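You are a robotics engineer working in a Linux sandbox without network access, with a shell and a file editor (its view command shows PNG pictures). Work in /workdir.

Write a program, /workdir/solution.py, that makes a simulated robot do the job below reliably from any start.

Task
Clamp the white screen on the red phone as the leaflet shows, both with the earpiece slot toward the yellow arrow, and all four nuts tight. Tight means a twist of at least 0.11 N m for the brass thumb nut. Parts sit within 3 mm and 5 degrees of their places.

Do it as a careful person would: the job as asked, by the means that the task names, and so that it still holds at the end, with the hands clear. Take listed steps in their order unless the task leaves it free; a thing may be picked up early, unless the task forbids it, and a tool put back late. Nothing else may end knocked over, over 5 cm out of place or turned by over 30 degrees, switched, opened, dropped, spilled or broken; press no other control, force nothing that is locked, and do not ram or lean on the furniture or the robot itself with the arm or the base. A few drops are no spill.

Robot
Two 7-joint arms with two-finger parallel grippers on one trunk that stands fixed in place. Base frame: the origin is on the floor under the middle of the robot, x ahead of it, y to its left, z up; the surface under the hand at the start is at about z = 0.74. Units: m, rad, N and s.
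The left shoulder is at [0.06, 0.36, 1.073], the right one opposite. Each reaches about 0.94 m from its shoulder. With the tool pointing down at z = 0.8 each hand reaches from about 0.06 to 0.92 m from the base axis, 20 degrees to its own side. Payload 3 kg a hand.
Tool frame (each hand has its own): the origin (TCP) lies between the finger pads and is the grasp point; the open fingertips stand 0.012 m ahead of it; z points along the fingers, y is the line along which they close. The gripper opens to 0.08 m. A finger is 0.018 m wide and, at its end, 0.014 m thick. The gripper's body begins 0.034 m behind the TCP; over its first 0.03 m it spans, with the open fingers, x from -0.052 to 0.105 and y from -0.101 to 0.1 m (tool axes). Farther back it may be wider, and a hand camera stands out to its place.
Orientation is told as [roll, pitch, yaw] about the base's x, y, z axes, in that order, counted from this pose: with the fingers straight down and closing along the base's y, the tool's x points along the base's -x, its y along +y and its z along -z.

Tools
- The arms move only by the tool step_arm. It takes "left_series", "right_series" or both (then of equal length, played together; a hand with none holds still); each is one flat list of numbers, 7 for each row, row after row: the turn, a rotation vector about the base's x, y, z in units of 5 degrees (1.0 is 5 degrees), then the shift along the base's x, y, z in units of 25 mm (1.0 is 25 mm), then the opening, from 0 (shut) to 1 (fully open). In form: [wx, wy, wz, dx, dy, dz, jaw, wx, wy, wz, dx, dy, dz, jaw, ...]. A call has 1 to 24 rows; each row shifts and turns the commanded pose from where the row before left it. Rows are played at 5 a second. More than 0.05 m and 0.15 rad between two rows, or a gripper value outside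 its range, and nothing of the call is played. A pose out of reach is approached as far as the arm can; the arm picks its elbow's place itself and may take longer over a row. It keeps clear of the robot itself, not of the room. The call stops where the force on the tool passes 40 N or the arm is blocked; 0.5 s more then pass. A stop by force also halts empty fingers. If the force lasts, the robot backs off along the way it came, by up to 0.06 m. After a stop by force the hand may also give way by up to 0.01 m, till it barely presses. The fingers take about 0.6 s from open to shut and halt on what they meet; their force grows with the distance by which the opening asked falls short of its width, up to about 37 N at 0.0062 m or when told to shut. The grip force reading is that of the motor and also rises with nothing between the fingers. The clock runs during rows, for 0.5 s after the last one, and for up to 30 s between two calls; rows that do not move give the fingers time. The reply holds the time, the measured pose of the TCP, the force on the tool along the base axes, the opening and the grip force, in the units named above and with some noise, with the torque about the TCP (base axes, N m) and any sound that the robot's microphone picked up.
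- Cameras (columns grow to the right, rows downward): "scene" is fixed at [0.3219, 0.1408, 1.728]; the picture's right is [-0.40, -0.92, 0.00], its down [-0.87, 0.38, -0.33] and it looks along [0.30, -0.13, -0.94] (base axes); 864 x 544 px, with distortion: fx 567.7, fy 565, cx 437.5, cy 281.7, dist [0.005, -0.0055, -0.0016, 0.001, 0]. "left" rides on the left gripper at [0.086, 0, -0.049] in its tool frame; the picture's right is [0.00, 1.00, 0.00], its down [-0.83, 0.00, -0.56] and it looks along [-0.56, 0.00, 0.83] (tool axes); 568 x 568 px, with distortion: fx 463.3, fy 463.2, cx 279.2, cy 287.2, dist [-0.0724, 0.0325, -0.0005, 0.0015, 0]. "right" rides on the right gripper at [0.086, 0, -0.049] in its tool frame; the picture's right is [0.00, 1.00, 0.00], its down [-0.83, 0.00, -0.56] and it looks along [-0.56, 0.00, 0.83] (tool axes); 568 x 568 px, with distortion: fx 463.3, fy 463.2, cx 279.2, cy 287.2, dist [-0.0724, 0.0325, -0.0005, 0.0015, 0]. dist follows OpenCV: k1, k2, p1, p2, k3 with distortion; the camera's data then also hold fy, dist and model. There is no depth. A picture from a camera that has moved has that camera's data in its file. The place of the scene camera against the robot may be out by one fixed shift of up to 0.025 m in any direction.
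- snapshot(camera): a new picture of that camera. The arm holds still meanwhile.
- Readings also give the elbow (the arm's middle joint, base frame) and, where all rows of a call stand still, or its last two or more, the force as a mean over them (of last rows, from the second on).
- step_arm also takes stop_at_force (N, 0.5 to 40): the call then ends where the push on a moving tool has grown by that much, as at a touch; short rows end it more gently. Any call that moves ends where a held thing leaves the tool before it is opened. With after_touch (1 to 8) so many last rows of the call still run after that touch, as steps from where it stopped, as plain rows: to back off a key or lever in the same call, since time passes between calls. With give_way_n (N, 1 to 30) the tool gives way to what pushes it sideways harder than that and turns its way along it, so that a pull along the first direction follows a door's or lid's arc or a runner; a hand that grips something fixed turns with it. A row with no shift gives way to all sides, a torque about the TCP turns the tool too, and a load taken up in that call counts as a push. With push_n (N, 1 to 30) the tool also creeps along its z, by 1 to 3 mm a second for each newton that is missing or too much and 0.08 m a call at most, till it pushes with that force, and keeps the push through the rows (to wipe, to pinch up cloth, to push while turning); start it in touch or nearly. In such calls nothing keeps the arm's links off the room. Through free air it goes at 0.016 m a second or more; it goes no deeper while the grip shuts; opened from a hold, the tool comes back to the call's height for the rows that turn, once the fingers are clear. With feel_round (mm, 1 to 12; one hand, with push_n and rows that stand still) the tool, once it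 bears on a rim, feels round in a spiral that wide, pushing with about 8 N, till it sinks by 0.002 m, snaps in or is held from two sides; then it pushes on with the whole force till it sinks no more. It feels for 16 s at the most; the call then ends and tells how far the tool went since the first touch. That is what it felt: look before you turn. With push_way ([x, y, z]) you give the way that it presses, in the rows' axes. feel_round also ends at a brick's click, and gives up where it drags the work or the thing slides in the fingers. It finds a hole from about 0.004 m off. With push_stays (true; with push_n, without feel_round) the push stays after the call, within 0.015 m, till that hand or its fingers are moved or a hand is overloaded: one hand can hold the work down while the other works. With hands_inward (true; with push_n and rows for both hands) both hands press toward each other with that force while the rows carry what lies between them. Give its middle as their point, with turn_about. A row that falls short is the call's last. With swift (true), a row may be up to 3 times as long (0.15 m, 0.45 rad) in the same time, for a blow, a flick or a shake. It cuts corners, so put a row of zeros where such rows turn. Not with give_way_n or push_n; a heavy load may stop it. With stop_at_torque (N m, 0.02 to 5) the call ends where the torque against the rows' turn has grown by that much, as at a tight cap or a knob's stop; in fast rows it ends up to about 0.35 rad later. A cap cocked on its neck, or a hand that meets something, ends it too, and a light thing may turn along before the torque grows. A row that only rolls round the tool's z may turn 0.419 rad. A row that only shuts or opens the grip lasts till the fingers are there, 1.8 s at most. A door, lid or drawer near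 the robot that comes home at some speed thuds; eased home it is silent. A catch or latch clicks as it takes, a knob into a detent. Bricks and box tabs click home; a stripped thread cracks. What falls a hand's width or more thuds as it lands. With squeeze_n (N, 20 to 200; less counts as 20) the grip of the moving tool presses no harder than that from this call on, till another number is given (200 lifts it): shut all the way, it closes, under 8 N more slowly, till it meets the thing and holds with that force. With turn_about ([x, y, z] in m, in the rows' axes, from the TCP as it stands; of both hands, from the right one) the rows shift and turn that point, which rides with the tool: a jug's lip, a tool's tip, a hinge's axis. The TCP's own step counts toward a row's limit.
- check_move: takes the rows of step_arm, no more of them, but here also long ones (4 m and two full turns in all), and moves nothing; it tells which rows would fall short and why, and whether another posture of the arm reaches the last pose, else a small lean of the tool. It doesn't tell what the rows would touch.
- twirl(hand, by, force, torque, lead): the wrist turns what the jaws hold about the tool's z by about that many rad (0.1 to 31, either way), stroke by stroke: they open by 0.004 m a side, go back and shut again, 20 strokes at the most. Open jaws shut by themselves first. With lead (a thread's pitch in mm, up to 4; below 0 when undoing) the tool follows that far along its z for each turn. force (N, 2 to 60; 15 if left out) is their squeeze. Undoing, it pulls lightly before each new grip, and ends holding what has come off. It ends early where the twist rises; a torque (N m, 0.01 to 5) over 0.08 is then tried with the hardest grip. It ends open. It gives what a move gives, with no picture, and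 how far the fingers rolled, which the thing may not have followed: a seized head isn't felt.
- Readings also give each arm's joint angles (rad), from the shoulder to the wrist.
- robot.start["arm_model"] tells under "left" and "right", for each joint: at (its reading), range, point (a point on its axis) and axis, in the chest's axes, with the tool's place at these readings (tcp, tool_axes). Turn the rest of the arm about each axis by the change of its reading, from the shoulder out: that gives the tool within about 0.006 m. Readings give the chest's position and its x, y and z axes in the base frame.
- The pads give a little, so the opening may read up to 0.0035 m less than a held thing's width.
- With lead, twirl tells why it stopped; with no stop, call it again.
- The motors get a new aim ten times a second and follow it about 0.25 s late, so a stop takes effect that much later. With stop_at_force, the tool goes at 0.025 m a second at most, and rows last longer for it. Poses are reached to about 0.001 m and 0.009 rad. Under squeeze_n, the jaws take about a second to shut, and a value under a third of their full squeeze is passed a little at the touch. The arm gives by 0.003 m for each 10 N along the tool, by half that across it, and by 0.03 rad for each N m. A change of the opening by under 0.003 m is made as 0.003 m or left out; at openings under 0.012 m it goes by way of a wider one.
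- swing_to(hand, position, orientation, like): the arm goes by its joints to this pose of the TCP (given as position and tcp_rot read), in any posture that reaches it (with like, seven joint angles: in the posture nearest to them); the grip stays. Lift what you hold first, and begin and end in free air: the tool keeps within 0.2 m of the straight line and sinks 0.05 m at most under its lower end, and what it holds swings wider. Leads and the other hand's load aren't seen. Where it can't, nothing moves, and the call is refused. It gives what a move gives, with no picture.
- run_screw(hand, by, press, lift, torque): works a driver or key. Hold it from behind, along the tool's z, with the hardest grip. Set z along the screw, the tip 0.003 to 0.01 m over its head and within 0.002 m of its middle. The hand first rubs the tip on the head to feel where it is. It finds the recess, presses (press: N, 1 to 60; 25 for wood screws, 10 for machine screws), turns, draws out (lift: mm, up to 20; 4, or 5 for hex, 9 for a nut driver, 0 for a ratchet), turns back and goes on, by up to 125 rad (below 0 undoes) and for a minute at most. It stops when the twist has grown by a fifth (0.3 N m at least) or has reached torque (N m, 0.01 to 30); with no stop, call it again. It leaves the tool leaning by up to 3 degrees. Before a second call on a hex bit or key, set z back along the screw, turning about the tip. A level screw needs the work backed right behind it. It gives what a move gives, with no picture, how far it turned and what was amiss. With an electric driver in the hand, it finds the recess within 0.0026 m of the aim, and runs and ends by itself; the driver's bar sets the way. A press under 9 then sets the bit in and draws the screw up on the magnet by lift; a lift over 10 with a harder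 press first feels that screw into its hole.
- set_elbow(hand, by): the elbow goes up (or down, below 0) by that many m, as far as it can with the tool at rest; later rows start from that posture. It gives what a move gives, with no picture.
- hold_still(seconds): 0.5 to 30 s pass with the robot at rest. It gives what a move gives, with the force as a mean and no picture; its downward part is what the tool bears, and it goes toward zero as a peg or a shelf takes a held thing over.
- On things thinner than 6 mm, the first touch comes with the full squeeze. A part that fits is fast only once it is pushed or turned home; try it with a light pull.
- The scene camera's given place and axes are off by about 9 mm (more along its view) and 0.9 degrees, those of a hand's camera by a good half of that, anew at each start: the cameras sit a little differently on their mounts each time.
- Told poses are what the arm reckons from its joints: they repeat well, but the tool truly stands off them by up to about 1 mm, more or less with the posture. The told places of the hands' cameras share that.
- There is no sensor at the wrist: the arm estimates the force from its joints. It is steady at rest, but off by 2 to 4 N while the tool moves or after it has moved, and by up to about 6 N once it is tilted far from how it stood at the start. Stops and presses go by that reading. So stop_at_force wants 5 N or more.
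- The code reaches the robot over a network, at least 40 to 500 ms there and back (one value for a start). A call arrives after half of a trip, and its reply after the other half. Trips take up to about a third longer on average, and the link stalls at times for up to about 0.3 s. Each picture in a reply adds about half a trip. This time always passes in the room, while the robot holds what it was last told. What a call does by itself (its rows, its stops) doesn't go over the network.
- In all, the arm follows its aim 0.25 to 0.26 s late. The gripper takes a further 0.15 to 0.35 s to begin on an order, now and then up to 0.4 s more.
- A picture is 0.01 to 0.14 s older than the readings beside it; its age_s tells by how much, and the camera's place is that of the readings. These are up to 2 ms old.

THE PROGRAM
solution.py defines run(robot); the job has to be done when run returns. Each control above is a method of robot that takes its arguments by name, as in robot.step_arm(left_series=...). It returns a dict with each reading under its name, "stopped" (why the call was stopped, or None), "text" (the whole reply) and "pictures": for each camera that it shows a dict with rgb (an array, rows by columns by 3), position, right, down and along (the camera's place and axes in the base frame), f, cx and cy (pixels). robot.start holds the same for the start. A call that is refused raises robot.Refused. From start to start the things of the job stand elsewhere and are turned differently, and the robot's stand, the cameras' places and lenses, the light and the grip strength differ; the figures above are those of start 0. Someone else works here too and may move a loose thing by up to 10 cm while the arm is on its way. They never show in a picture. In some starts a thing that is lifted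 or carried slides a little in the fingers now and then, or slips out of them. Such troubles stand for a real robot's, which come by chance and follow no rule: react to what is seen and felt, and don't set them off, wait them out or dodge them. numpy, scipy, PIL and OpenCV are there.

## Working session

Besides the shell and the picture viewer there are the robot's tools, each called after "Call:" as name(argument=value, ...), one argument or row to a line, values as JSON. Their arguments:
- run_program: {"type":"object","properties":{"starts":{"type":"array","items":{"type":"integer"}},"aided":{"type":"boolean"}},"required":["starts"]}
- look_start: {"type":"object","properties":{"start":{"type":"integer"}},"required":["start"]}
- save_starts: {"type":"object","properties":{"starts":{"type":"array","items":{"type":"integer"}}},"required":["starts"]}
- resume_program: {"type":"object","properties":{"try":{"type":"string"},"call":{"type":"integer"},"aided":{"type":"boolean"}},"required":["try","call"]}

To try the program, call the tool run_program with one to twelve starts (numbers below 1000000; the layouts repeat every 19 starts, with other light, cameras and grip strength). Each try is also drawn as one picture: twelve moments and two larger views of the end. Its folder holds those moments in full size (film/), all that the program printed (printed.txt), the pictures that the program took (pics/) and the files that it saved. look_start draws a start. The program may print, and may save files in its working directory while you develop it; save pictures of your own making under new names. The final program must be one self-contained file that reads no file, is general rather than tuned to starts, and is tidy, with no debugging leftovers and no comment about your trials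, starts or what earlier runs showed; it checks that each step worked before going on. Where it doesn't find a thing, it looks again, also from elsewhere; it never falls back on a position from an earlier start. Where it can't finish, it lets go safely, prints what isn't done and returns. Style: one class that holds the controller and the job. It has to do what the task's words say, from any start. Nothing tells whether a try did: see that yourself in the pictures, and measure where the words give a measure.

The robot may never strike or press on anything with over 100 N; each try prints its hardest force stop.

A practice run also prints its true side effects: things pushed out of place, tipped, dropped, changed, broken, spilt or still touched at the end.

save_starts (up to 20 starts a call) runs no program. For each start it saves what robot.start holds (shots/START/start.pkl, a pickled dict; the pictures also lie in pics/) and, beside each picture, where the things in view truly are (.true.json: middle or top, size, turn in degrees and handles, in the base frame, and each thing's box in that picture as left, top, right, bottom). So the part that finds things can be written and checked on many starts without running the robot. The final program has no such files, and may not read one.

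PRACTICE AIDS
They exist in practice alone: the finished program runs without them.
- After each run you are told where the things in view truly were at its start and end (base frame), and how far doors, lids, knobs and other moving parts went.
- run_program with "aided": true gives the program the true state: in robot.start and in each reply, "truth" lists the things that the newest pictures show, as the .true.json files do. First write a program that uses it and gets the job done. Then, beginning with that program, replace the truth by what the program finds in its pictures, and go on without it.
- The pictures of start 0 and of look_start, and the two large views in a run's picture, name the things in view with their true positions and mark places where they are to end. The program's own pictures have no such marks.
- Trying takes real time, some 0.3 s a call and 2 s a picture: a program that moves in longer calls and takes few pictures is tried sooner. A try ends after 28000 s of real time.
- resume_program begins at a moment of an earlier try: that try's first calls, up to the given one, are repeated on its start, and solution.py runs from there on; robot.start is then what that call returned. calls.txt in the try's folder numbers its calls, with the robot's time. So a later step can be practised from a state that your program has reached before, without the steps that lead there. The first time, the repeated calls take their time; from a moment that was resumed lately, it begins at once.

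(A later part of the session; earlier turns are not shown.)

```bash
cd /workdir; cat dev/src/c_view* dev/src/d_fit* dev/src/e_spot* dev/src/f_measure*
```

```text
    # -------------------------------------------------------------- the cameras

    @staticmethod
    def told_place(shot):
        axes = np.array([shot["right"], shot["down"], shot["along"]]).T
        return pose(shot["position"], Rotation.from_matrix(axes).as_rotvec())

    def picture(self, camera=None):
        camera = camera or self.hand
        shot = self.robot.snapshot(camera=camera)["pictures"][camera]
        view = SimpleNamespace(camera=camera, shot=shot, told=self.told_place(shot), fingers=[],
                               image=np.log(cv2.GaussianBlur(shot["rgb"].astype("f4"), (0, 0), 0.9) + 25))
        if camera in SIDE:
            view.tool = view.told @ np.linalg.inv(self.mount[camera])
            view.fingers = self.fingers(view.tool, self.state[camera + "_finger_gap"])
        return view

    def eye(self, view):
        """Where a picture was truly taken from."""
        return view.told @ self.lens[view.camera]

    def viewpoint(self, hand, target, distance, earlier=(), but=None):
        """A clear tool pose from which the camera sees the target, unlike the earlier ones."""
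        yaw, pitch = np.array(list(product(np.arange(24) * np.pi / 12, (-0.4, -0.15, 0.1, 0.3)))).T
        tools = heading(yaw, pitch)
        tools = shifted(tools, target - tools[:, :3, :3] @ carried(self.mount[hand], (0, 0, distance)))
        eyes = (tools @ self.mount[hand])[:, :3, 3]
        boxes = self.obstacles(but)
        good = self.reaches(hand, tools, 0.02) & (tools[:, 2, 3] > self.clamp[2, 3] + 0.075)
        good &= np.min(self.hand_room(hand, tools, FULL_GAP, boxes), 0) > 0.015
        arm, now = self.posture(hand, tools), self.posture(hand, self.aim[hand])
        cost = 0.15 * np.abs(arm.yaw - now.yaw) + np.abs(pitch - 0.15) + 0.1 * np.abs(arm.twist)
        for offset in ((0.015, 0, 0), (-0.015, 0, 0), (0, 0.015, 0), (0, -0.015, 0)):
            cost += 0.5 * blocked(target + offset + 0.008 * UP, eyes, boxes[2:])
        for view in earlier:
            cost += 4 * np.maximum(0.45 - angle_between(eyes - target, view.told[:3, 3] - target), 0)
        return tools[np.argmin(np.where(good, cost, np.inf))] if good.any() else None

    def pixels(self, view, points):
        eye, shot = self.eye(view), view.shot
        local = (points - eye[:3, 3]) @ eye[:3, :3]
        x, y = np.moveaxis(np.clip(local[..., :2] / np.maximum(local[..., 2:], 1e-3), -1.5, 1.5), -1, 0)
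        k1, k2, p1, p2, k3 = shot.get("dist", np.zeros(5))
        r = x * x + y * y
        gain = 1 + r * (k1 + r * (k2 + r * k3))
        u = shot["f"] * (x * gain + 2 * p1 * x * y + p2 * (r + 2 * x * x)) + shot["cx"]
        v = shot.get("fy", shot["f"]) * (y * gain + p1 * (r + 2 * y * y) + 2 * p2 * x * y) + shot["cy"]
        return u.astype("f4"), v.astype("f4")

    def colours(self, view, points):
        """The picture's log colours at a grid of points; nan outside the picture."""
        return cv2.remap(view.image, *self.pixels(view, points), cv2.INTER_LINEAR, borderValue=(np.nan,) * 3)

    def edges(self, view, kind, place, reach, boxes):
        """For each visible edge point of a thing: how far off the picture shows an edge."""
        eye = self.eye(view)[:3, 3]
        model = self.outlines[kind]
        local = carried(np.linalg.inv(place), eye)
        sight = unit(local - model[:, 0])
        one, two = dot(sight, model[:, 2]), dot(sight, model[:, 3])
        bend = dot(model[:, 2], model[:, 3])
        crease = (np.minimum(one, two) > 0) & (bend < 0.999)
        keep = (np.maximum(one, two) > 0.02) & ~(crease & (bend > 0.5))
        if kind == "nut":
            waist = COLLAR_HEIGHT - SIZE["nut"][2] / 2
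            passes = model[:, 0] + sight * ((waist - model[:, 0, 2]) / np.maximum(sight[:, 2], 1e-3))[:, None]
            keep &= (model[:, 0, 2] > waist - 1e-4) | (length(passes[:, :2]) > SIZE["nut"][0] / 2 + 0.0005)
        points, tangents = carried(place, model[keep, 0]), model[keep, 1] @ place[:3, :3].T
        across = unit(np.cross(points - eye, tangents))
        pixel = length(points - eye) / view.shot["f"]
        span = int(reach / np.median(pixel)) + 3
        steps = np.arange(-span, span + 1)
        profile = self.colours(view, points[:, None] + (steps * pixel[:, None])[..., None] * across[:, None])
        slope = length(profile[:, 2:] - profile[:, :-2])
        seen = np.isfinite(slope[:, span - 3:span + 2]).all(1) & ~blocked(eye, points, view.fingers + boxes)
        slope = np.nan_to_num(slope)
        before, here, after = slope[:, :-2], slope[:, 1:-1], slope[:, 2:]
        clear = (here >= before) * (here > after) * np.maximum(here - 0.02, 0) / (here + 0.08)
        best = np.argmax(clear * np.exp(-0.5 * (steps[2:-2] / (0.7 * span)) ** 2), 1)
        at = np.arange(len(best)), best
        fine = 0.5 * (after[at] - before[at]) / np.maximum(2 * here[at] - before[at] - after[at], 1e-6)
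        return SimpleNamespace(points=points, across=across, pixel=pixel, clear=clear[at],
                               offset=steps[2:-2][best] + np.clip(fine, -0.5, 0.5),
                               weight=np.where(crease[keep], 0.4, 1.0) * seen)

    def fit(self, kind, guess, views, leeway, reaches, boxes, lens_leeway=(1e-7,) * 6):
        """Draw a thing's outline onto the edges in the views; returns its pose and how well it fits.

        The leeway says how far it may turn about, and shift along, its own axes.
        With a lens leeway, the place of the views' camera is corrected as well.
        """
        place, camera = guess, views[0].camera
        stiffness = 1 / np.array([*leeway, *lens_leeway]) ** 2
        for reach in reaches:
            found = [self.edges(view, kind, place, reach, boxes) for view in views]
            slopes = np.vstack([
                np.hstack([sign * np.hstack([np.cross(f.points - frame[:3, 3], f.across) @ frame[:3, :3],
                                             f.across @ frame[:3, :3]])
                           for sign, frame in ((1, place), (-1, self.eye(view)))]) / f.pixel[:, None]
                for f, view in zip(found, views)])
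            offset = np.concatenate([f.offset for f in found])
            weight = np.concatenate([f.weight * f.clear for f in found])
            scale = max(0.3 * reach / np.median(found[0].pixel), 0.7)
            gone = np.linalg.inv(guess) @ place
            lens = self.lens[camera] if max(lens_leeway) > 1e-6 else np.eye(4)
            pull = stiffness * np.concatenate([turn_of(gone), gone[:3, 3], turn_of(lens), lens[:3, 3]])
            step = np.zeros(12)
            for widen in (3, 2, 1, 1):
                trust = weight / (1 + ((offset - slopes @ step) / (widen * scale)) ** 2) / (2 * scale) ** 2
                step = np.linalg.solve(slopes.T @ (slopes * trust[:, None]) + np.diag(stiffness),
                                       slopes.T @ (trust * offset) - pull)
            place = place @ pose(step[3:6], step[:3])
            self.lens[camera] = self.lens[camera] @ pose(step[9:], step[6:9])
        return place, self.support(kind, place, views, boxes)

    def support(self, kind, place, views, boxes):
        """The share of a thing's outline that the views bear out."""
        found = [self.edges(view, kind, place, 0.0006, boxes) for view in views]
        borne = sum(np.sum(f.weight * f.clear * np.exp(-0.5 * (f.offset / (0.8 + 0.0003 / f.pixel)) ** 2))
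                    for f in found)
        return borne / (sum(f.weight.sum() for f in found) + 10)

    def spot(self, view, kind, centre, half, boxes, count=1):
        """Search a level patch for a kind of thing; returns the best (score, pose) pairs."""
        cell = 0.002
        xs, ys = (np.arange(-h, h, cell) for h in half)
        grid = centre + np.stack([*np.meshgrid(xs, ys), np.zeros((len(ys), len(xs)))], -1)
        tints = self.colours(view, grid) @ TO_TINTS
        hidden = blocked(self.eye(view)[:3, 3], grid.reshape(-1, 3), view.fingers + boxes)
        valid = np.isfinite(tints).all(2) & ~hidden.reshape(grid.shape[:2])
        if valid.sum() < 100:
            return []
        stress = np.array([1 if any(tint[0] for *_, tint in LOOKS[kind]) else 0.2, 1, 1], "f4")
        tints = np.where(valid[..., None], tints - np.median(tints[valid], 0), 0).astype("f4") * stress
        if kind == "bar":
            filled = np.where(valid, tints[..., 0], -2).astype("f4")
            tints[..., 0] = -cv2.morphologyEx(filled, cv2.MORPH_BLACKHAT, np.ones((17, 17))) * valid
        size, border = np.array(SIZE[kind][:2]) / 2, 0.025 if kind == "clamp" else 0.009
        extent = int(length(size + border) / cell) + 1
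        x, y = np.meshgrid(*[np.arange(-extent, extent + 1) * cell] * 2)
        best, yaws = np.zeros(valid.shape), np.zeros(valid.shape)
        for yaw in np.arange(1 if kind == "nut" else 24) * np.pi / 24:
            u, v = np.abs(x * np.cos(yaw) + y * np.sin(yaw)), np.abs(y * np.cos(yaw) - x * np.sin(yaw))
            if kind == "nut":
                u = v = np.hypot(x, y)
            window = ((u < size[0] + border) & (v < size[1] + border)).astype("f4")
            pattern = np.zeros(x.shape + (3,), "f4")
            for inset_x, inset_y, tint in LOOKS[kind]:
                pattern[(u < size[0] - inset_x) & (v < size[1] - inset_y)] = tint * stress
            pattern = (pattern - pattern[window > 0].mean(0)) * window[..., None]
            match = sum(cv2.filter2D(tints[..., c], -1, pattern[..., c]) for c in range(3))
            energy = (cv2.filter2D(dot(tints, tints), -1, window)
                      - np.sum(cv2.filter2D(tints, -1, window) ** 2, 2) / window.sum())
            power = np.sum(pattern ** 2)
            score = valid * match / np.sqrt(power * (np.maximum(energy, 0) + 0.04 * power))
            yaws[score > best] = yaw
            best = np.maximum(best, score)
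        found = []
        for _ in range(count):
            at = np.unravel_index(np.argmax(best), best.shape)
            place = pose(grid[at], yaws[at] * UP)
            found.append((best[at], place))
            local = np.abs(carried(np.linalg.inv(place), grid)[..., :2])
            best = best * np.any(local > size + (0.8 * size[0], 0.006), -1)
        return found

    def front_forward(self, kind, place, views):
        """The pose, turned end for end if the views show the thing's front at its back."""
        if kind not in FRONT_MARK:
            return place
        x, tint = FRONT_MARK[kind]
        top = SIZE[kind][2] * (1 if kind == "clamp" else 0.5)
        patch = list(product((-0.002, -0.001, 0, 0.001, 0.002), (-0.004, -0.002, 0, 0.002, 0.004)))
        points = carried(place, [[(end * x + dx, dy, top) for dx, dy in patch] for end in (1, -1)])
        marks = np.array([self.colours(view, points) @ TO_TINTS @ tint for view in views])
        marks = np.sort(marks)[..., -len(patch) // 3:].mean(2)
        return place if np.nansum(marks[:, 0] - marks[:, 1]) >= 0 else place @ pose(turn=np.pi * UP)

    # ----------------------------------------------------------- finding things

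    @staticmethod
    def stances(kind, place):
        """The ways that a kind of part may lie near a level pose."""
        if kind == "nut":
            leaning = [pose(turn=way * UP) @ pose(turn=(0, tilt, 0))
                       for tilt in (0.7, np.pi / 2, np.pi - 0.7) for way in np.arange(10) * np.pi / 5]
            return [place @ turn for turn in (np.eye(4), pose(turn=(0, np.pi, 0)), *leaning)]
        if kind == "bar":
            return [place @ pose((0, aside, 0), turn) for aside in (0, -0.004, 0.004, -0.008, 0.008)
                    for turn in ((0, 0, 0), (np.pi / 2, 0, 0), (0.4, 0, 0), (-0.4, 0, 0), (0, 0.2, 0), (0, -0.2, 0))]
        return [place @ pose(turn=end * UP) @ pose(turn=turn) for end in (0, np.pi)[:1 + (kind in FRONT_MARK)]
                for turn in ((0, 0, 0), (0.3, 0, 0), (-0.3, 0, 0), (0, 0.2, 0), (0, -0.2, 0))]

    def identify(self, kind, guesses, views, boxes):
        """The best fit of a lying part to two views, from several first guesses."""
        leeway = (0.15, 0.15, 0.1, 0.006, 0.006, 0.006)

        def fitted(guess, reaches):
            place, support = self.fit(kind, guess, views, leeway, reaches, boxes)
            points = carried(np.linalg.inv(self.clamp) @ place, self.outlines[kind][:, 0])
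            sunk = np.max(self.floor_height(points) - points[:, 2])
            return place, support - 30 * np.clip(sunk - 0.003, 0, 0.005)

        schedules = [(0.003, 0.002, 0.001), (0.006, 0.004, 0.003, 0.002, 0.001)][:1 if kind == "nut" else 2]
        fits = sorted((fitted(*start) for start in product(guesses, schedules)), key=lambda fit: -fit[1])
        place, support = max((fitted(place, (0.002, 0.001, 0.001)) for place, _ in fits[:3]), key=lambda fit: fit[1])
        return self.front_forward(kind, place, views), support

    def tidy(self, kind, place):
        """A fitted pose in the clamp's frame, right side up, and level where it lies on a level surface."""
        place = np.linalg.inv(self.clamp) @ place
        if kind == "nut":
            axis = place[:3, 2]
            place = (pose(place[:3, 3], np.arctan2(axis[1], axis[0]) * UP)
                     @ pose(turn=(0, angle_between(axis, UP), 0)))
        elif place[2, 2] < 0:
            place = place @ pose(turn=(np.pi, 0, 0))
        if place[2, 2] > 0.9 and np.all(np.abs(place[2, :2]) * SIZE[kind][:2] < 0.0025):
            floor = self.floor_height(place[:3, 3])
            for level in (floor, floor + SIZE["rest"][2])[:1 + (kind in LAYERS)]:
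                if abs(place[2, 3] - SIZE[kind][2] / 2 - level) < 0.0028:
                    return pose((*place[:2, 3], level + SIZE[kind][2] / 2), np.arctan2(place[1, 0], place[0, 0]) * UP)
        return place

    def locate(self, part, views):
        """Where the views show a part near its last place: its pose and how well it fits."""
        kind, boxes, last = part.kind, self.screens(part), self.clamp @ part.pose
        best = self.identify(kind, [last], views, boxes)
        if best[1] > SURE + 0.1 and part.measured:
            return best
        floor = self.clamp[2, 3] + (0.006 if kind == "bar" else 0.011)
        over_clamp = np.all(np.abs(part.pose[:2, 3]) < (0.13, 0.1))
        for height in (floor, floor + 0.018, floor + 0.036)[:1 + 2 * over_clamp]:
            near, tried = np.array([*last[:2, 3], height]), []
            found = [hit for view in views for hit in self.spot(view, kind, near, (0.14, 0.14), boxes, 2)]
            for score, place in sorted(found, key=lambda hit: -hit[0]):
                if score > 0.3 and all(length(place[:3, 3] - other) > 0.006 for other in tried):
                    tried.append(place[:3, 3])
                    fit = self.identify(kind, self.stances(kind, shifted(place, -0.003 * UP)), views, boxes)
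                    if fit[1] - length(fit[0][:3, 3] - last[:3, 3]) > best[1] - length(best[0][:3, 3] - last[:3, 3]):
                        best = fit
            if best[1] > SURE:
                break
        return best

    def glance(self, target, distance, earlier=(), but=None):
        """A picture of the target with the working hand's camera, or with the other's if it is too far."""
        for hand in sorted(SIDE, key=lambda hand: (hand != self.hand, -SIDE[hand] * target[1])):
            goal = self.viewpoint(hand, target, distance, earlier, but)
            if goal is not None:
                self.use(hand)
                self.gap[hand] = FULL_GAP
                self.travel(goal)
                return self.picture()
        return None

    def look(self, part):
        """Measure a part from two sides; False if it isn't near its last place."""
        views = []
        for distance in (0.22, 0.19, 0.27, 0.22, 0.19):
            target = (self.clamp @ part.pose)[:3, 3]
            view = self.glance(target, distance, views, part)
            if view is None:
                continue
            views.append(view)
            if len(views) > 1:
                place, support = self.locate(part, views[-2:])
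                if support > LIKELY:
                    part.pose = self.tidy(part.kind, place)
                part.measured = support > SURE - 0.03 * (len(views) - 2) and length(place[:3, 3] - target) < 0.035
                if part.measured:
                    return True
                if len(views) > 2 and support < LIKELY:
                    break
        return False

    def candidates(self, view, kind, centre, half, but=None):
        """Likely places of a kind of part in one wide view, the best first, in the clamp's frame."""
        boxes, found = self.screens(but), []
        centre = np.array([*centre[:2], self.clamp[2, 3] + (0.006 if kind == "bar" else 0.011)])
        for score, place in self.spot(view, kind, centre, half, boxes, COUNT[kind] + 3):
            place, support = self.fit(kind, shifted(place, -0.002 * UP), [view], (1e-4, 1e-4, 0.1, 0.01, 0.01, 0.002),
                                      (0.005, 0.004, 0.003, 0.002), boxes)
            place = self.front_forward(kind, place, [view])
            if score > 0.3 and support > (0.35 if kind == "bar" else 0.2):
                found.append((score * support, np.linalg.inv(self.clamp) @ place))
        return [place for _, place in sorted(found, key=lambda hit: -hit[0])]

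    def overview(self):
        if self.hand:
            self.park(self.hand)
        return self.picture("scene")

    def search(self, part):
        """Look for a part all over the bench: from above, then with the hands' cameras."""
        part.pose = None
        stops = [None] + [carried(self.clamp, (x, y, 0)) for y in (0.05, -0.2) for x in (0.25, 0.0, -0.25)]
        for stop in stops:
            view = self.overview() if stop is None else self.glance(stop, 0.36)
            if view is None:
                continue
            centre, half = (carried(self.clamp, (0, -0.06, 0)), (0.33, 0.44)) if stop is None else (stop, (0.2, 0.2))
            for place in self.candidates(view, part.kind, centre, half, part)[:2]:
                part.pose, part.measured = place, False
                if self.look(part):
                    return
                part.pose = None
        raise LookupError(f"the {part.kind} is not to be found")

    def clamp_in(self, view, centre, half):
        """The clamp's pose as one view shows it, or None."""
        fits = []
        for _, place in self.spot(view, "clamp", centre, half, [], 3):
            place = place @ pose(-SIZE["clamp"][2] * UP, np.pi * (place[:3, 1] @ place[:3, 3] < 0) * UP)
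            sight = unit(place[:3, 3] - self.eye(view)[:3, 3])
            fits += [self.fit("clamp", shifted(place, depth * sight), [view], (1e-4, 1e-4, 0.1, 0.01, 0.01, 0.01),
                              (0.008, 0.006, 0.004, 0.003, 0.002, 0.002), []) for depth in (-0.014, 0, 0.014)]
        place, support = max(fits, key=lambda fit: fit[1], default=(None, 0))
        return place if support > LIKELY else None

    def find_clamp(self, scene):
        """A first place for the clamp: from the scene camera, else from above with the hands' cameras."""
        level = TABLE_HEIGHT + BOARD_THICKNESS
        middle = np.array([0.68, 0.0, level + SIZE["clamp"][2]])
        place = self.clamp_in(scene, middle, (0.3, 0.45))
        for y in (0.1, -0.1, 0.3, -0.3):
            if place is None:
                self.use("left" if y > 0 else "right")
                self.free_move(shifted(heading(0.0), (0.55, y, 1.05)))
                place = self.clamp_in(self.picture(), middle, (0.3, 0.45))
        if place is None:
            raise LookupError("the clamp is not to be found")
        self.clamp = pose((*place[:2, 3], level), turn_of(place))

    def calibrate(self, hand):
        """Look at the clamp from all round: that gives its place for this arm and the camera's on the hand."""
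        self.use(hand)
        views, place = [], None
        for distance in (0.27, 0.22, 0.22, 0.22, 0.22, 0.3, 0.25, 0.2):
            goal = self.viewpoint(hand, carried(self.clamp, (0, 0, 0.02)), distance, views)
            if goal is None:
                continue
            self.travel(goal)
            views.append(self.picture())
            if place is None:
                place = self.clamp_in(views[-1], carried(self.clamp, (0, 0, SIZE["clamp"][2])), (0.16, 0.16))
                self.clamp = self.clamp if place is None else pose((*place[:2, 3], self.clamp[2, 3]), turn_of(place))
            if len(views) >= 5:
                self.lens[hand] = np.eye(4)
                fitted, support = self.fit("clamp", self.clamp, views, (0.002, 0.002, 0.05, 0.01, 0.01, 0.002),
                                           (0.014, 0.012, 0.009, 0.006, 0.004, 0.003, 0.002, 0.001, 0.001), [],
                                           (0.02, 0.02, 0.02, 0.008, 0.008, 0.008))
                if support > SURE:
                    self.clamp = self.clamp_for[hand] = pose(fitted[:3, 3], turn_of(fitted)[2] * UP)
                    self.arrow = turn_of(np.linalg.inv(fitted) @ self.front_forward("clamp", fitted, views))
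                    return
        raise LookupError(f"the {hand} camera gets no good view of the clamp")

    def survey(self):
        """Find the clamp, correct all three cameras on it, and note roughly where the parts lie."""
        for hand in SIDE:
            self.park(hand)
        scene = self.picture("scene")
        self.find_clamp(scene)
        for hand in reversed(SIDE):
            self.calibrate(hand)
        place = self.clamp_in(scene, carried(self.clamp, (0, 0, SIZE["clamp"][2])), (0.16, 0.16))
        if place is not None:
            eye = self.eye(scene)
            self.lens["scene"] = np.linalg.inv(eye) @ self.clamp @ np.linalg.inv(place) @ eye
        for kind in ("green pad", "orange pad", "screen", "phone", "plate", "bar", "nut"):
            places = self.candidates(scene, kind, carried(self.clamp, (0, -0.05, 0)), (0.29, 0.42))
            for place in (places + [None] * COUNT[kind])[:COUNT[kind]]:
                self.parts.append(SimpleNamespace(kind=kind, pose=place, hold=None, measured=False, seat=None))
        for part in self.parts:
            if part.pose is None:
                self.search(part)
            if part.kind in LAYERS:
                self.rests.append(pose((*part.pose[:2, 3], SIZE["rest"][2] / 2), turn_of(part.pose)[2] * UP))
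```

```bash
cd /workdir; cat dev/src/g_plan*; cat dev/trace.py
```

```text
    # ----------------------------------------------------------------- planning

    def grasps(self, kind, place, plain=False):
        """Ways to take a lying part, each with the pose that the part then has in the tool.

        Where the hand has little room, its jaws may stand askew or off to one side:
        they turn and slide the part into line as they close.
        """
        size = np.array(SIZE[kind])
        on_side = kind == "bar" and abs(place[2, 1]) > abs(place[2, 2])
        across, width, height = (place[:3, 2], size[2], size[1]) if on_side else (place[:3, 1], size[1], size[2])
        base, slope = np.arctan2(place[1, 0], place[0, 0]), np.arcsin(across[2]) * (kind != "nut")
        skews = slides = asides = rolls = (0,)
        pitches = (0, -0.17, 0.17, -0.33, 0.33, 0.5, 0.66)
        if kind == "nut":
            skews, asides = np.arange(24) * np.pi / 24, (0, -0.012, 0.012, -0.023, 0.023)
            pitches, depths = pitches + (-0.08, 0.08, -0.25, 0.25), (0.003, 0) if place[2, 2] > 0.95 else (0.006, 0.004)
        elif kind == "bar":
            skews, slides = np.r_[0, 0.3:1.15:0.16, -0.3:-1.15:-0.16], (0, -0.018, 0.018, -0.034, 0.034)
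            asides, rolls = (0, -0.012, 0.012, -0.023, 0.023), {0, round(slope, 1)}
            depths = (0.0055, 0.002, -0.001) if on_side else (0.003, 0.0005, -0.002)
        else:
            slides, rolls = (0, -0.015, 0.015, -0.03, 0.03, -0.042, 0.042), {0, round(slope, 1), -0.04, 0.04}
            depths = {max(height / 2 - 0.0015, 0.002), height / 2 - 0.001}
        if plain:
            skews, slides, asides, rolls, pitches = skews[::6 if kind == "nut" else 99], (0,), (0,), (0,), (0,)
        end, skew, slide, aside, pitch, roll, depth = np.array(
            list(product((1, -1), skews, slides, asides, pitches, rolls, depths))).T
        tools = heading(base + skew + np.pi * (end < 0), pitch, roll * end)
        closing = tools[:, :3, 1]
        if kind == "nut":
            across = unit(closing - np.outer(closing @ place[:3, 2], place[:3, 2]))
        turn = swing(across * np.sign(dot(across, closing))[:, None], closing)
        askew = length(turn)
        point = place[:3, 3] + np.outer(slide, place[:3, 0])
        middle = point + aside[:, None] * closing
        gap = (width + 0.018 * np.sin(askew)) / np.maximum(np.cos(askew), 0.1) + 2 * np.abs(aside) + 0.014
        tilt, uneven = np.abs(tools[:, 2, :3]), np.abs(roll - slope)
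        rise = tilt[:, 2] * TIP + tilt[:, 0] * 0.009 + uneven * (gap / 2 + 0.014) - depth
        tools = shifted(tools, middle + np.outer(rise, UP))
        after = pose(middle, turn) @ pose(-point) @ place
        overlap = height / 2 + depth - uneven * (gap / 2 + 0.014 + width / 2)
        level = abs(place[2, 2]) > 0.99 or on_side
        good = (gap < FULL_GAP + 0.005) & (overlap > 0.002) & (level | (aside == 0))
        good &= askew < (1.15 if kind == "bar" and level else 0.3)
        cost = 2 * np.abs(pitch) + 15 * np.abs(slide) + 40 * np.abs(aside) + 3 * askew + 2 * np.abs(roll) - 150 * depth
        return SimpleNamespace(tool=tools[good], hold=(np.linalg.inv(tools) @ after)[good], after=after[good],
                               gap=np.minimum(gap[good], FULL_GAP), cost=cost[good], askew=askew[good], width=width,
                               shoved=((askew > 0.25) | (aside != 0))[good])

    def strain(self, hand, tools, gap, boxes, tips=0.0004):
        """What it costs to put a hand at each of the poses; infinite where it can't be."""
        cost = np.full(len(tools), np.inf)
        good = np.flatnonzero(self.reaches(hand, tools))
        tools, gap = tools[good], np.broadcast_to(gap, cost.shape)[good]
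        if len(good):
            arm = self.posture(hand, tools)
            tip_floor, floor = self.hand_room(hand, tools, gap, boxes[:2])
            tip, rest = self.hand_room(hand, tools, gap, boxes[2:])
            tight = np.maximum(1 - rest / 0.01, 0) + np.maximum(1 - tip / 0.004, 0) + np.maximum(1 - floor / 0.005, 0)
            cost[good] = np.where((np.minimum(tip, tip_floor) > tips) & (np.minimum(rest, floor) > 0),
                                  tight + 0.1 * np.abs(arm.twist) + 0.3 * np.maximum(1 - arm.spare / 0.03, 0), np.inf)
        return cost

    def takes(self, hand, part, place, boxes, plain=False):
        """The grasps of a part that a hand can make, the best first."""
        grasps = self.grasps(part.kind, place, plain)
        cost = grasps.cost + self.strain(hand, grasps.tool, grasps.gap, boxes) + 0.3 * (hand != self.hand)
        half = np.array(SIZE[part.kind]) / 2
        cost[grasps.shoved & (room(grasps.after, half, boxes[2:]) < 0.001)] = np.inf
        cost[grasps.shoved & (room(grasps.after, half, boxes[:1]) < -0.002)] = np.inf
        order = [i for i in np.argsort(cost)[:300] if np.isfinite(cost[i])]
        return [SimpleNamespace(hand=hand, tool=grasps.tool[i], hold=grasps.hold[i], gap=grasps.gap[i],
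                                width=grasps.width, askew=grasps.askew[i], cost=cost[i]) for i in order]

    def transfer(self, takes, goals, boxes):
        """The best pair of a grasp and a goal, or None. A goal is a pose for the part and its cost."""
        if not takes:
            return None
        hand, holds = takes[0].hand, np.array([take.hold for take in takes])
        tools = (np.array([goal.pose for goal in goals]) @ np.linalg.inv(holds)[:, None]).reshape(-1, 4, 4)
        cost = np.add.outer([take.cost for take in takes], [goal.cost for goal in goals]).ravel()
        cost += self.strain(hand, tools, takes[0].width + 0.008, boxes, -0.001)
        yaws = self.posture(hand, np.array([take.tool for take in takes])).yaw
        cost += 0.05 * np.abs(self.posture(hand, tools).yaw - np.repeat(yaws, len(goals)))
        best = np.argmin(cost)
        if np.isinf(cost[best]):
            return None
        return SimpleNamespace(take=takes[best // len(goals)], goal=goals[best % len(goals)], cost=cost[best])

    def seat_of(self, kind, seat):
        """The pose of a part in one of its seats, in the clamp's frame."""
        half = SIZE[kind][2] / 2
        if kind == "nut":
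            return pose((*STUDS[seat], STACK_TOP + SIZE["bar"][2] + half - 0.002))
        if kind == "bar":
            return pose((STUDS[seat][0], 0, STACK_TOP + half), np.pi / 2 * UP)
        return pose((0, 0, SIZE["clamp"][2] + sum(SIZE[k][2] for k in LAYERS[:LAYERS.index(kind)]) + half), self.arrow)

    def goals(self, kind, seat):
        """The poses that will do for a part in a seat; a nut may lean a little toward a far-stretched arm."""
        place = self.seat_of(kind, seat)
        ways = 12 if kind == "nut" else 1 if kind in FRONT_MARK else 2
        return [SimpleNamespace(pose=place @ pose(turn=(lean, 0, 0)) @ pose(turn=2 * np.pi * way / ways * UP),
                                cost=30 * lean, seat=seat)
                for way in range(ways) for lean in (0, 0.015, 0.03, 0.05)[:4 if kind == "nut" else 1]]

    def in_base(self, goals):
        return [SimpleNamespace(pose=self.clamp @ goal.pose, cost=goal.cost, local=goal) for goal in goals]

    def direct(self, part, place, seat, boxes, plain=False):
        """The best way to take a part from a place straight to its seat, or None."""
        plans = []
        for hand in SIDE:
            takes = [take for take in self.takes(hand, part, place, boxes, plain) if take.askew < 0.1
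                     and (take.hold[2, 2] < -0.998 and abs(take.hold[0, 3]) < 0.001 if part.kind == "nut"
                          else abs(take.hold[2, 2]) > 0.8)]
            plans.append(self.transfer(takes[:40], self.in_base(self.goals(part.kind, seat)), boxes))
        return min(filter(None, plans), key=lambda plan: plan.cost, default=None)

    def free_spots(self, part, boxes):
        """Level poses on the bare bench with room around them, in the clamp's frame, the handiest first."""
        half = np.array(SIZE[part.kind]) / 2
        x, y, yaw = np.array(list(product(np.arange(-0.3, 0.31, 0.025), np.arange(-0.31, 0.11, 0.02),
                                          np.arange(1 if part.kind == "nut" else 4) * np.pi / 4))).T
        spots = pose(np.stack([x, y, 0 * x], -1), np.outer(yaw, UP))
        corners = np.array([(a, b, 0, 1) for a, b in product(*[(-h - 0.018, h + 0.018) for h in half[:2]])])
        floor = self.floor_height(np.einsum("nij,cj->nci", spots, corners))
        spots[:, 2, 3] = floor[:, 0] + half[2]
        clear = room(self.clamp @ spots, half, boxes[2:], 0.04)
        cost = (length(spots[:, :2, 3] - part.pose[:2, 3]) + length(spots[:, :2, 3]) - 4 * clear
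                + 0.03 * (yaw % (np.pi / 2) > 0.1))
        good = (np.ptp(floor, axis=1) == 0) & (clear > 0.024)
        return spots[good][np.argsort(cost[good])]

    def releases(self, kind, spot, tilted):
        """Poses in which to let go of a part at a spot. One that lies tilted may be left to tip the last bit."""
        if kind == "nut":
            turns = [(way * np.pi / 6, (0, tilt, 0)) for way in range(12)
                     for tilt in (0, 0.2, 0.4, 0.55, 1.6, 1.85, 2.1) if tilt == 0 or tilt < tilted - 0.3]
        else:
            turns = [(way * np.pi, (tilt, 0, 0)) for way in (0, 1)
                     for tilt in (0, 0.95, -0.95, 1.02, -1.02) if abs(tilt) < max(tilted - 0.4, 0.1)]
        goals = []
        for (way, turn), drop in product(turns, (0, 0.004, 0.008, 0.011)[:4 if tilted > 0.3 else 1]):
            place = spot @ pose(turn=way * UP) @ pose(turn=turn)
            low = carried(place, self.outlines[kind][:, 0])[:, 2].min()
            place[2, 3] += spot[2, 3] - SIZE[kind][2] / 2 - low + drop
            goals.append(SimpleNamespace(pose=place, cost=4 * length(np.array(turn)) + 200 * drop, seat=None))
        return goals

    def detour(self, part, seat, boxes):
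        """A way to put a part down at a spot from where it can go straight to its seat, or None."""
        place = self.clamp @ part.pose
        tilted = angle_between(place[:3, 2], UP)
        takes = [self.takes(hand, part, place, boxes)[:60] for hand in SIDE]
        if not any(takes):
            return None
        later = boxes + self.assembly()
        for spot in self.free_spots(part, boxes)[:400]:
            if length(spot[:2, 3] - part.pose[:2, 3]) < 0.03 and tilted < 0.3:
                continue
            if not any(self.takes(hand, part, self.clamp @ spot, later, True) for hand in self.placers(part.kind, seat)):
                continue
            goals = self.in_base(self.releases(part.kind, spot, tilted))
            plans = [self.transfer(some, goals, boxes) for some in takes]
            if any(plans) and self.direct(part, self.clamp @ spot, seat, boxes, True):
                return min(filter(None, plans), key=lambda plan: plan.cost)
        return None

    def slide_way(self, part, boxes):
        """A way to draw a level part along its length, under the finger tips, to where it can be gripped."""
        place, half = self.clamp @ part.pose, np.array(SIZE[part.kind]) / 2
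        end, slide, pitch = np.array(list(product((0.5, -0.5), np.linspace(-0.6, 0.6, 5) * half[0],
                                                  (0, -0.08, 0.08, -0.15, 0.15)))).T
        tools = heading(np.arctan2(place[1, 0], place[0, 0]) + np.pi * end, pitch)
        tools = (shifted(tools, carried(place, np.outer(slide, (1, 0, 0)) + half * UP))
                 @ pose(np.outer(0.007 * np.sign(pitch), (1, 0, 0)) - TIP * UP))
        for distance, sign in product(np.arange(0.05, 0.22, 0.04), (1, -1)):
            ways = np.outer(np.linspace(0, sign * distance, 10), place[:3, 0])
            track = pose(ways) @ place
            if place[2, 2] < 0.99 or room(track, half, boxes[2:]).min() < 0.001 or room(track, half, boxes[:2]).min() < -0.002:
                continue
            if not any(take.cost < 2 for hand in SIDE for take in self.takes(hand, part, track[-1], boxes)[:1]):
                continue
            for hand in sorted(SIDE, key=lambda hand: hand != self.hand):
                cost = np.max([self.strain(hand, shifted(tools, way), 0.004, boxes) for way in ways], 0)
                cost += 4 * np.abs(pitch) - 10 * sign * slide
                if np.isfinite(cost.min()):
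                    return SimpleNamespace(hand=hand, tool=tools[np.argmin(cost)], way=ways[-1])
        return None

    def placers(self, kind, seat):
        """The hands that come near enough to a seat."""
        tool = shifted(heading(0.0), (self.clamp @ self.seat_of(kind, seat))[:3, 3] + TIP * UP)
        return [hand for hand in SIDE if self.posture(hand, tool).spare > -0.008]

    def assembly(self):
        """The room that the finished job takes up over the clamp."""
        return [block((x - 0.012, x + 0.012, -0.054, 0.054, 0, 0.067), self.clamp) for x, _ in STUDS[:2]]



# ---- development tracing (not part of the final program)
import pickle as _pk, time as _tm, traceback as _tb
np.set_printoptions(precision=4, suppress=True, linewidth=200)
_log = open('trace.txt', 'w', buffering=1); _depth = [0]; _shots = []
def _P(j, T, local=True):
    if T is None: return 'None'
    L = np.linalg.inv(j.clamp) @ T if local and j.clamp is not None else T
    return f"{np.round(L[:3,3]*1000,1).tolist()} yaw{np.degrees(np.arctan2(L[1,0],L[0,0])):.1f} " + (f"z{np.round(L[:3,2],2).tolist()}" if abs(L[2,2]) < .9998 else '')
def _say(j, *a): print(f"{j.state['t']:7.1f}", '  ' * _depth[0], *a, file=_log)
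def _st(j):
    h = j.hand
    return '' if not h else f"{h} tool {_P(j, j.tool())} gap {j.state[h+'_finger_gap']} F{j.state[h+'_ft_force']} {(j.state.get('stopped') or '').replace('the force on the tool changed by as much as was asked', 'TOUCH').replace('the twist at the wrist rose to the torque asked for', 'TWIST').split('; the commanded')[0].split('hand): ')[-1]}"
def _wrap(name, pre=None, post=None):
    f = getattr(ScreenClampJob, name)
    def g(j, *a, **k):
        if pre: _say(j, name, pre(j, *a, **k))
        _depth[0] += 1
        try: r = f(j, *a, **k)
        except Exception as e:
            _depth[0] -= 1; _say(j, name, 'RAISED', repr(e), _st(j)); raise
        _depth[0] -= 1
        if post: _say(j, name, '->', post(j, r, *a, **k))
        return r
    setattr(ScreenClampJob, name, g)
_wrap('calibrate', None, lambda j, r, h: f"{h} {_P(j, j.clamp, False)} lens {np.round(j.lens[h][:3,3]*1000,1)}")
_wrap('survey', None, lambda j, r: ''.join(f"\n            {p.kind} {_P(j, p.pose, False)}" for p in j.parts))
_wrap('install', lambda j, k, s: f'======== {k} {s}')
_wrap('locate', None, lambda j, r, p, v: f"{p.kind} {_P(j, r[0])} sup {r[1]:.2f} pics {[x.number for x in v]}")
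_wrap('search', lambda j, p: p.kind)
_wrap('make_room', lambda j, p: p.kind)
_wrap('slide', lambda j, p, plan: f"{plan.way}", lambda j, r, *a: _st(j))
_wrap('carry_out', lambda j, p, plan: f"{p.kind} {plan.take.hand} cost {plan.cost:.2f} take {_P(j, plan.take.tool)} gap {plan.take.gap:.3f} skew {plan.take.askew:.2f} goal {_P(j, plan.goal.local.pose, False)} seat {plan.goal.local.seat}")
_wrap('pick', None, lambda j, r, p, t: _st(j) + ' hold ' + _P(j, p.hold, False))
_wrap('check_hold', None, lambda j, r: _P(j, j.held.hold, False))
_wrap('lower', None, lambda j, r, *a, **k: f"{r*1000:.1f} " + _st(j))
_wrap('twirl', None, lambda j, r, *a: f"{a} {r} strokes {j.state.get('strokes')} j7 {j.reading('joint angles')[6]} " + _st(j))
_wrap('let_go', lambda j, p: _P(j, j.tool() @ j.held.hold))
_wrap('seated', None, lambda j, r, p: f"{r} {p.kind}")
_wrap('recover', lambda j: _st(j))
_wrap('set_gap', None, lambda j, r, g, **k: f"{g:.3f}: gap {j.reading('finger_gap')} force {j.reading('finger_force')}")
def _fit(j, kind, guess, views, leeway, reaches, boxes, *a):
    r = _fit0(j, kind, guess, views, leeway, reaches, boxes, *a)
    import sys
    who = sys._getframe(1).f_code.co_name
    if who in ('pick', 'seated', 'check_hold'):
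        d = np.linalg.inv(guess) @ r[0]
        if who != 'check_hold' or r[1] > _best[0]: _say(j, 'fit', who, kind, f"moved {np.round(d[:3,3]*1000,1)} {np.round(np.degrees(turn_of(d)),1)} sup {r[1]:.2f} pic {views[0].number}")
        _best[0] = max(_best[0], r[1])
        _shots.append(dict(who=who, kind=kind, guess=guess, place=r[0], sup=r[1], number=views[0].number))
    return r
_fit0 = ScreenClampJob.fit; ScreenClampJob.fit = _fit; _best = [0]; _views = []
def _picture(j, camera=None):
    v = _picture0(j, camera); v.number = len(_views); _best[0] = 0
    _views.append(dict(camera=v.camera, shot={**v.shot, 'rgb': cv2.imencode('.jpg', v.shot['rgb'], [1, 96])[1]}, gap=j.state.get(v.camera + '_finger_gap', .08), t=j.state['t'], clamp=j.clamp, lens=dict(j.lens),
                       parts=[dict(vars(p)) for p in j.parts]))
    return v
_picture0 = ScreenClampJob.picture; ScreenClampJob.picture = _picture
def _play(j, tools, **o):
    r = _play0(j, tools, **o)
    if r and 'stop_at_force' not in o: _say(j, 'PLAY', o, r, _st(j))
    return r
_play0 = ScreenClampJob.play; ScreenClampJob.play = _play
import builtins as _b
def print(*a, **k):
    if 'file' in k: return _b.print(*a, **k)
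    _b.print('   >>>', *a, file=_log)
    if a[0] != 'done:': _b.print(*a)
def run(robot):
    j = ScreenClampJob(robot)
    try: j.run()
    except Exception: _tb.print_exc(file=_log); raise
    finally:
        _pk.dump(dict(views=_views, fits=_shots, mount=j.mount), open('views.pkl', 'wb'))
        _b.print('end t', j.state['t'], 'cpu', round(_tm.process_time()))
```

```bash
cd /workdir; cut -c1-230 runs/014_start1/trace.txt | head -45; echo; cut -c1-260 runs/014_start18/trace.txt | tail -22
```

```text
   28.4    calibrate -> right [770.2, 151.2, 748.8] yaw-90.3  lens [-3.9  1.4 -1.1]
   55.1    calibrate -> left [767.8, 150.0, 760.7] yaw-90.5  lens [-1.6 12.2 -8.4]
   55.1  survey -> 
            green pad [-208.3, -8.2, 8.5] yaw-179.9 
            orange pad [204.1, -7.8, 8.9] yaw-179.8 
            screen [-207.4, -109.7, 8.7] yaw0.1 
            phone [203.3, -106.3, 8.4] yaw0.5 
            plate [-209.4, 93.0, 8.4] yaw-179.9 
            bar [227.6, 105.2, 3.9] yaw175.0 
            bar [329.0, 50.0, 4.0] yaw176.5 
            nut [45.1, -154.3, 8.9] yaw90.5 
            nut [-81.8, -86.6, 8.9] yaw90.5 
            nut [44.1, 93.6, 8.8] yaw90.5 
            nut [155.9, -190.0, 9.0] yaw90.4 
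   >>> done: finding the clamp and the parts
   71.0  locate -> nut [41.5, 94.3, 2.0] yaw90.6  sup 0.57 pics [11, 12]
   >>> done: freeing the nuts
   71.0  install ======== green pad 0
   78.9    locate -> green pad [-204.8, -11.3, 10.3] yaw180.0  sup 0.58 pics [13, 14]
   78.9    carry_out green pad left cost 1.35 take [-204.8, -11.3, 21.0] yaw180.0  gap 0.072 skew 0.00 goal [0.0, 0.0, 16.5] yaw180.0  seat 0
   82.7        fit pick green pad moved [ 1.3 -0.1 -0.1] [ 0.  -0.1 -0. ] sup 0.59 pic 15
   86.6        lower -> 1.4 left tool [-205.0, -11.0, 22.4] yaw-179.9  gap 0.0721 F[-0.1, -1.4, -2.0] 
   93.3        set_gap -> 0.000: gap 0.0 force 16.7
   93.3      pick RAISED RuntimeError('the fingers did not close on the green pad') left tool [-205.8, -11.2, 21.5] yaw179.5  gap 0.0 F[1.1, -0.4, 0.3] 
   93.3    carry_out RAISED RuntimeError('the fingers did not close on the green pad') left tool [-205.8, -11.2, 21.5] yaw179.5  gap 0.0 F[1.1, -0.4, 0.3] 
   >>> the fingers did not close on the green pad
   93.3    recover left tool [-205.8, -11.2, 21.5] yaw179.5  gap 0.0 F[1.1, -0.4, 0.3] 
   94.8      set_gap -> 0.011: gap 0.0109 force 0.0
  101.8    locate -> green pad [-204.6, -11.8, 11.4] yaw-179.9 z[0.02, 0.01, 1.0] sup 0.56 pics [16, 17]
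  101.8    carry_out green pad left cost 1.35 take [-204.6, -11.8, 21.0] yaw-179.9  gap 0.072 skew 0.00 goal [0.0, 0.0, 16.5] yaw180.0  seat 0
  106.1        fit pick green pad moved [ 1.5 -0.5 -0.2] [-0.  -0.1 -0.1] sup 0.58 pic 18
  110.1        lower -> 0.5 left tool [-205.7, -10.6, 21.5] yaw-179.5  gap 0.0717 F[-0.7, -0.2, -0.1] 
  116.5        set_gap -> 0.000: gap 0.0 force 16.3
  116.5      pick RAISED RuntimeError('the fingers did not close on the green pad') left tool [-205.8, -11.4, 20.6] yaw180.0  gap 0.0 F[1.3, -0.5, -0.5] 
  116.5    carry_out RAISED RuntimeError('the fingers did not close on the green pad') left tool [-205.8, -11.4, 20.6] yaw180.0  gap 0.0 F[1.3, -0.5, -0.5] 
   >>> the fingers did not close on the green pad
  116.5    recover left tool [-205.8, -11.4, 20.6] yaw180.0  gap 0.0 F[1.3, -0.5, -0.5] 
  117.8      set_gap -> 0.011: gap 0.0109 force 0.0
  124.9    locate -> green pad [-204.6, -11.8, 11.6] yaw-180.0 z[0.02, 0.02, 1.0] sup 0.56 pics [19, 20]
  124.9    carry_out green pad left cost 1.33 take [-204.6, -11.8, 23.0] yaw-180.0  gap 0.072 skew 0.02 goal [0.0, 0.0, 16.5] yaw180.0  seat 0
  129.4        fit pick green pad moved [ 1.7 -0.6 -0.2] [-0.   0.  -0.2] sup 0.55 pic 21
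  133.4        lower -> 0.9 left tool [-207.4, -10.5, 24.0] yaw179.7  gap 0.0721 F[-0.3, 0.8, -0.6] 
  140.0        set_gap -> 0.000: gap 0.0 force 16.6
  140.0      pick RAISED RuntimeError('the fingers did not close on the green pad') left tool [-206.0, -10.7, 23.5] yaw-179.9  gap 0.0 F[0.2, 0.2, -0.9] 
  140.0    carry_out RAISED RuntimeError('the fingers did not close on the green pad') left tool [-206.0, -10.7, 23.5] yaw-179.9  gap 0.0 F[0.2, 0.2, -0.9] 

            nut [259.4, -166.8, 9.0] yaw90.0 
            nut [-1.0, -211.1, 8.9] yaw90.0 
            nut [51.1, -163.5, 9.0] yaw90.1 
   >>> done: finding the clamp and the parts
   >>> done: freeing the nuts
   63.7  install ======== green pad 0
   79.1    locate -> green pad [-204.5, -10.0, 10.8] yaw179.9  sup 0.62 pics [11, 12]
   79.1    carry_out green pad left cost 1.34 take [-204.5, -10.0, 21.0] yaw179.9  gap 0.072 skew 0.00 goal [0.0, 0.0, 16.5] yaw180.0  seat 0
   83.4        fit pick green pad moved [-0.4 -0.1 -0.2] [ 0.  -0.2  0. ] sup 0.59 pic 13
   87.7        lower -> 0.2 left tool [-204.2, -10.6, 21.2] yaw180.0  gap 0.072 F[-0.5, 0.7, 0.8] 
   91.7        set_gap -> 0.000: gap 0.0572 force 17.0
   92.8      pick -> left tool [-204.0, -10.4, 33.0] yaw180.0  gap 0.0572 F[-0.3, 1.2, 0.1]  hold [0.1, 0.0, 10.3] yaw0.0 
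   95.3      PLAY {} stopped in row 9 (left hand): the held thing left the tool; the commanded pose is now the measured one left tool [-1.7, -0.7, 89.8] yaw-179.9  gap 0.0448 F[-0.2, 0.6, 0.0] the held thing left the tool
   95.3    carry_out RAISED RuntimeError('the left arm stopped: stopped in row 9 (left hand): the held thing left the tool; the commanded pose is now the measured one') left tool [-1.7, -0.7, 89.8] yaw-179.9  gap 0.0448 F[-0.2, 0.6, 0.0] the held thing left th
   >>> the left arm stopped: stopped in row 9 (left hand): the held thing left the tool; the commanded pose is now the measured one
   95.3    recover left tool [-1.7, -0.7, 89.8] yaw-179.9  gap 0.0448 F[-0.2, 0.6, 0.0] the held thing left the tool
   99.6      check_hold RAISED RuntimeError('the green pad slipped out') left tool [-124.7, -230.8, 47.0] yaw-179.9  gap 0.0 F[-1.1, 0.0, 1.6] 
   99.6    recover RAISED RuntimeError('the green pad slipped out') left tool [-124.7, -230.8, 47.0] yaw-179.9  gap 0.0 F[-1.1, 0.0, 1.6] 
   99.6  install RAISED RuntimeError('the green pad slipped out') left tool [-124.7, -230.8, 47.0] yaw-179.9  gap 0.0 F[-1.1, 0.0, 1.6] 
   >>> stopped, since the green pad slipped out; not done: fitting the green pad, fitting the phone, fitting the screen, fitting the orange pad, fitting the plate, fitting the bar no. 1, fitting the bar no. 2, fitting the nut no. 1, fitting the nut no. 2, fitt
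   99.6  recover left tool [-124.7, -230.8, 47.0] yaw-179.9  gap 0.0 F[-1.1, 0.0, 1.6] 
  101.8    set_gap -> 0.011: gap 0.011 force 0.0
```

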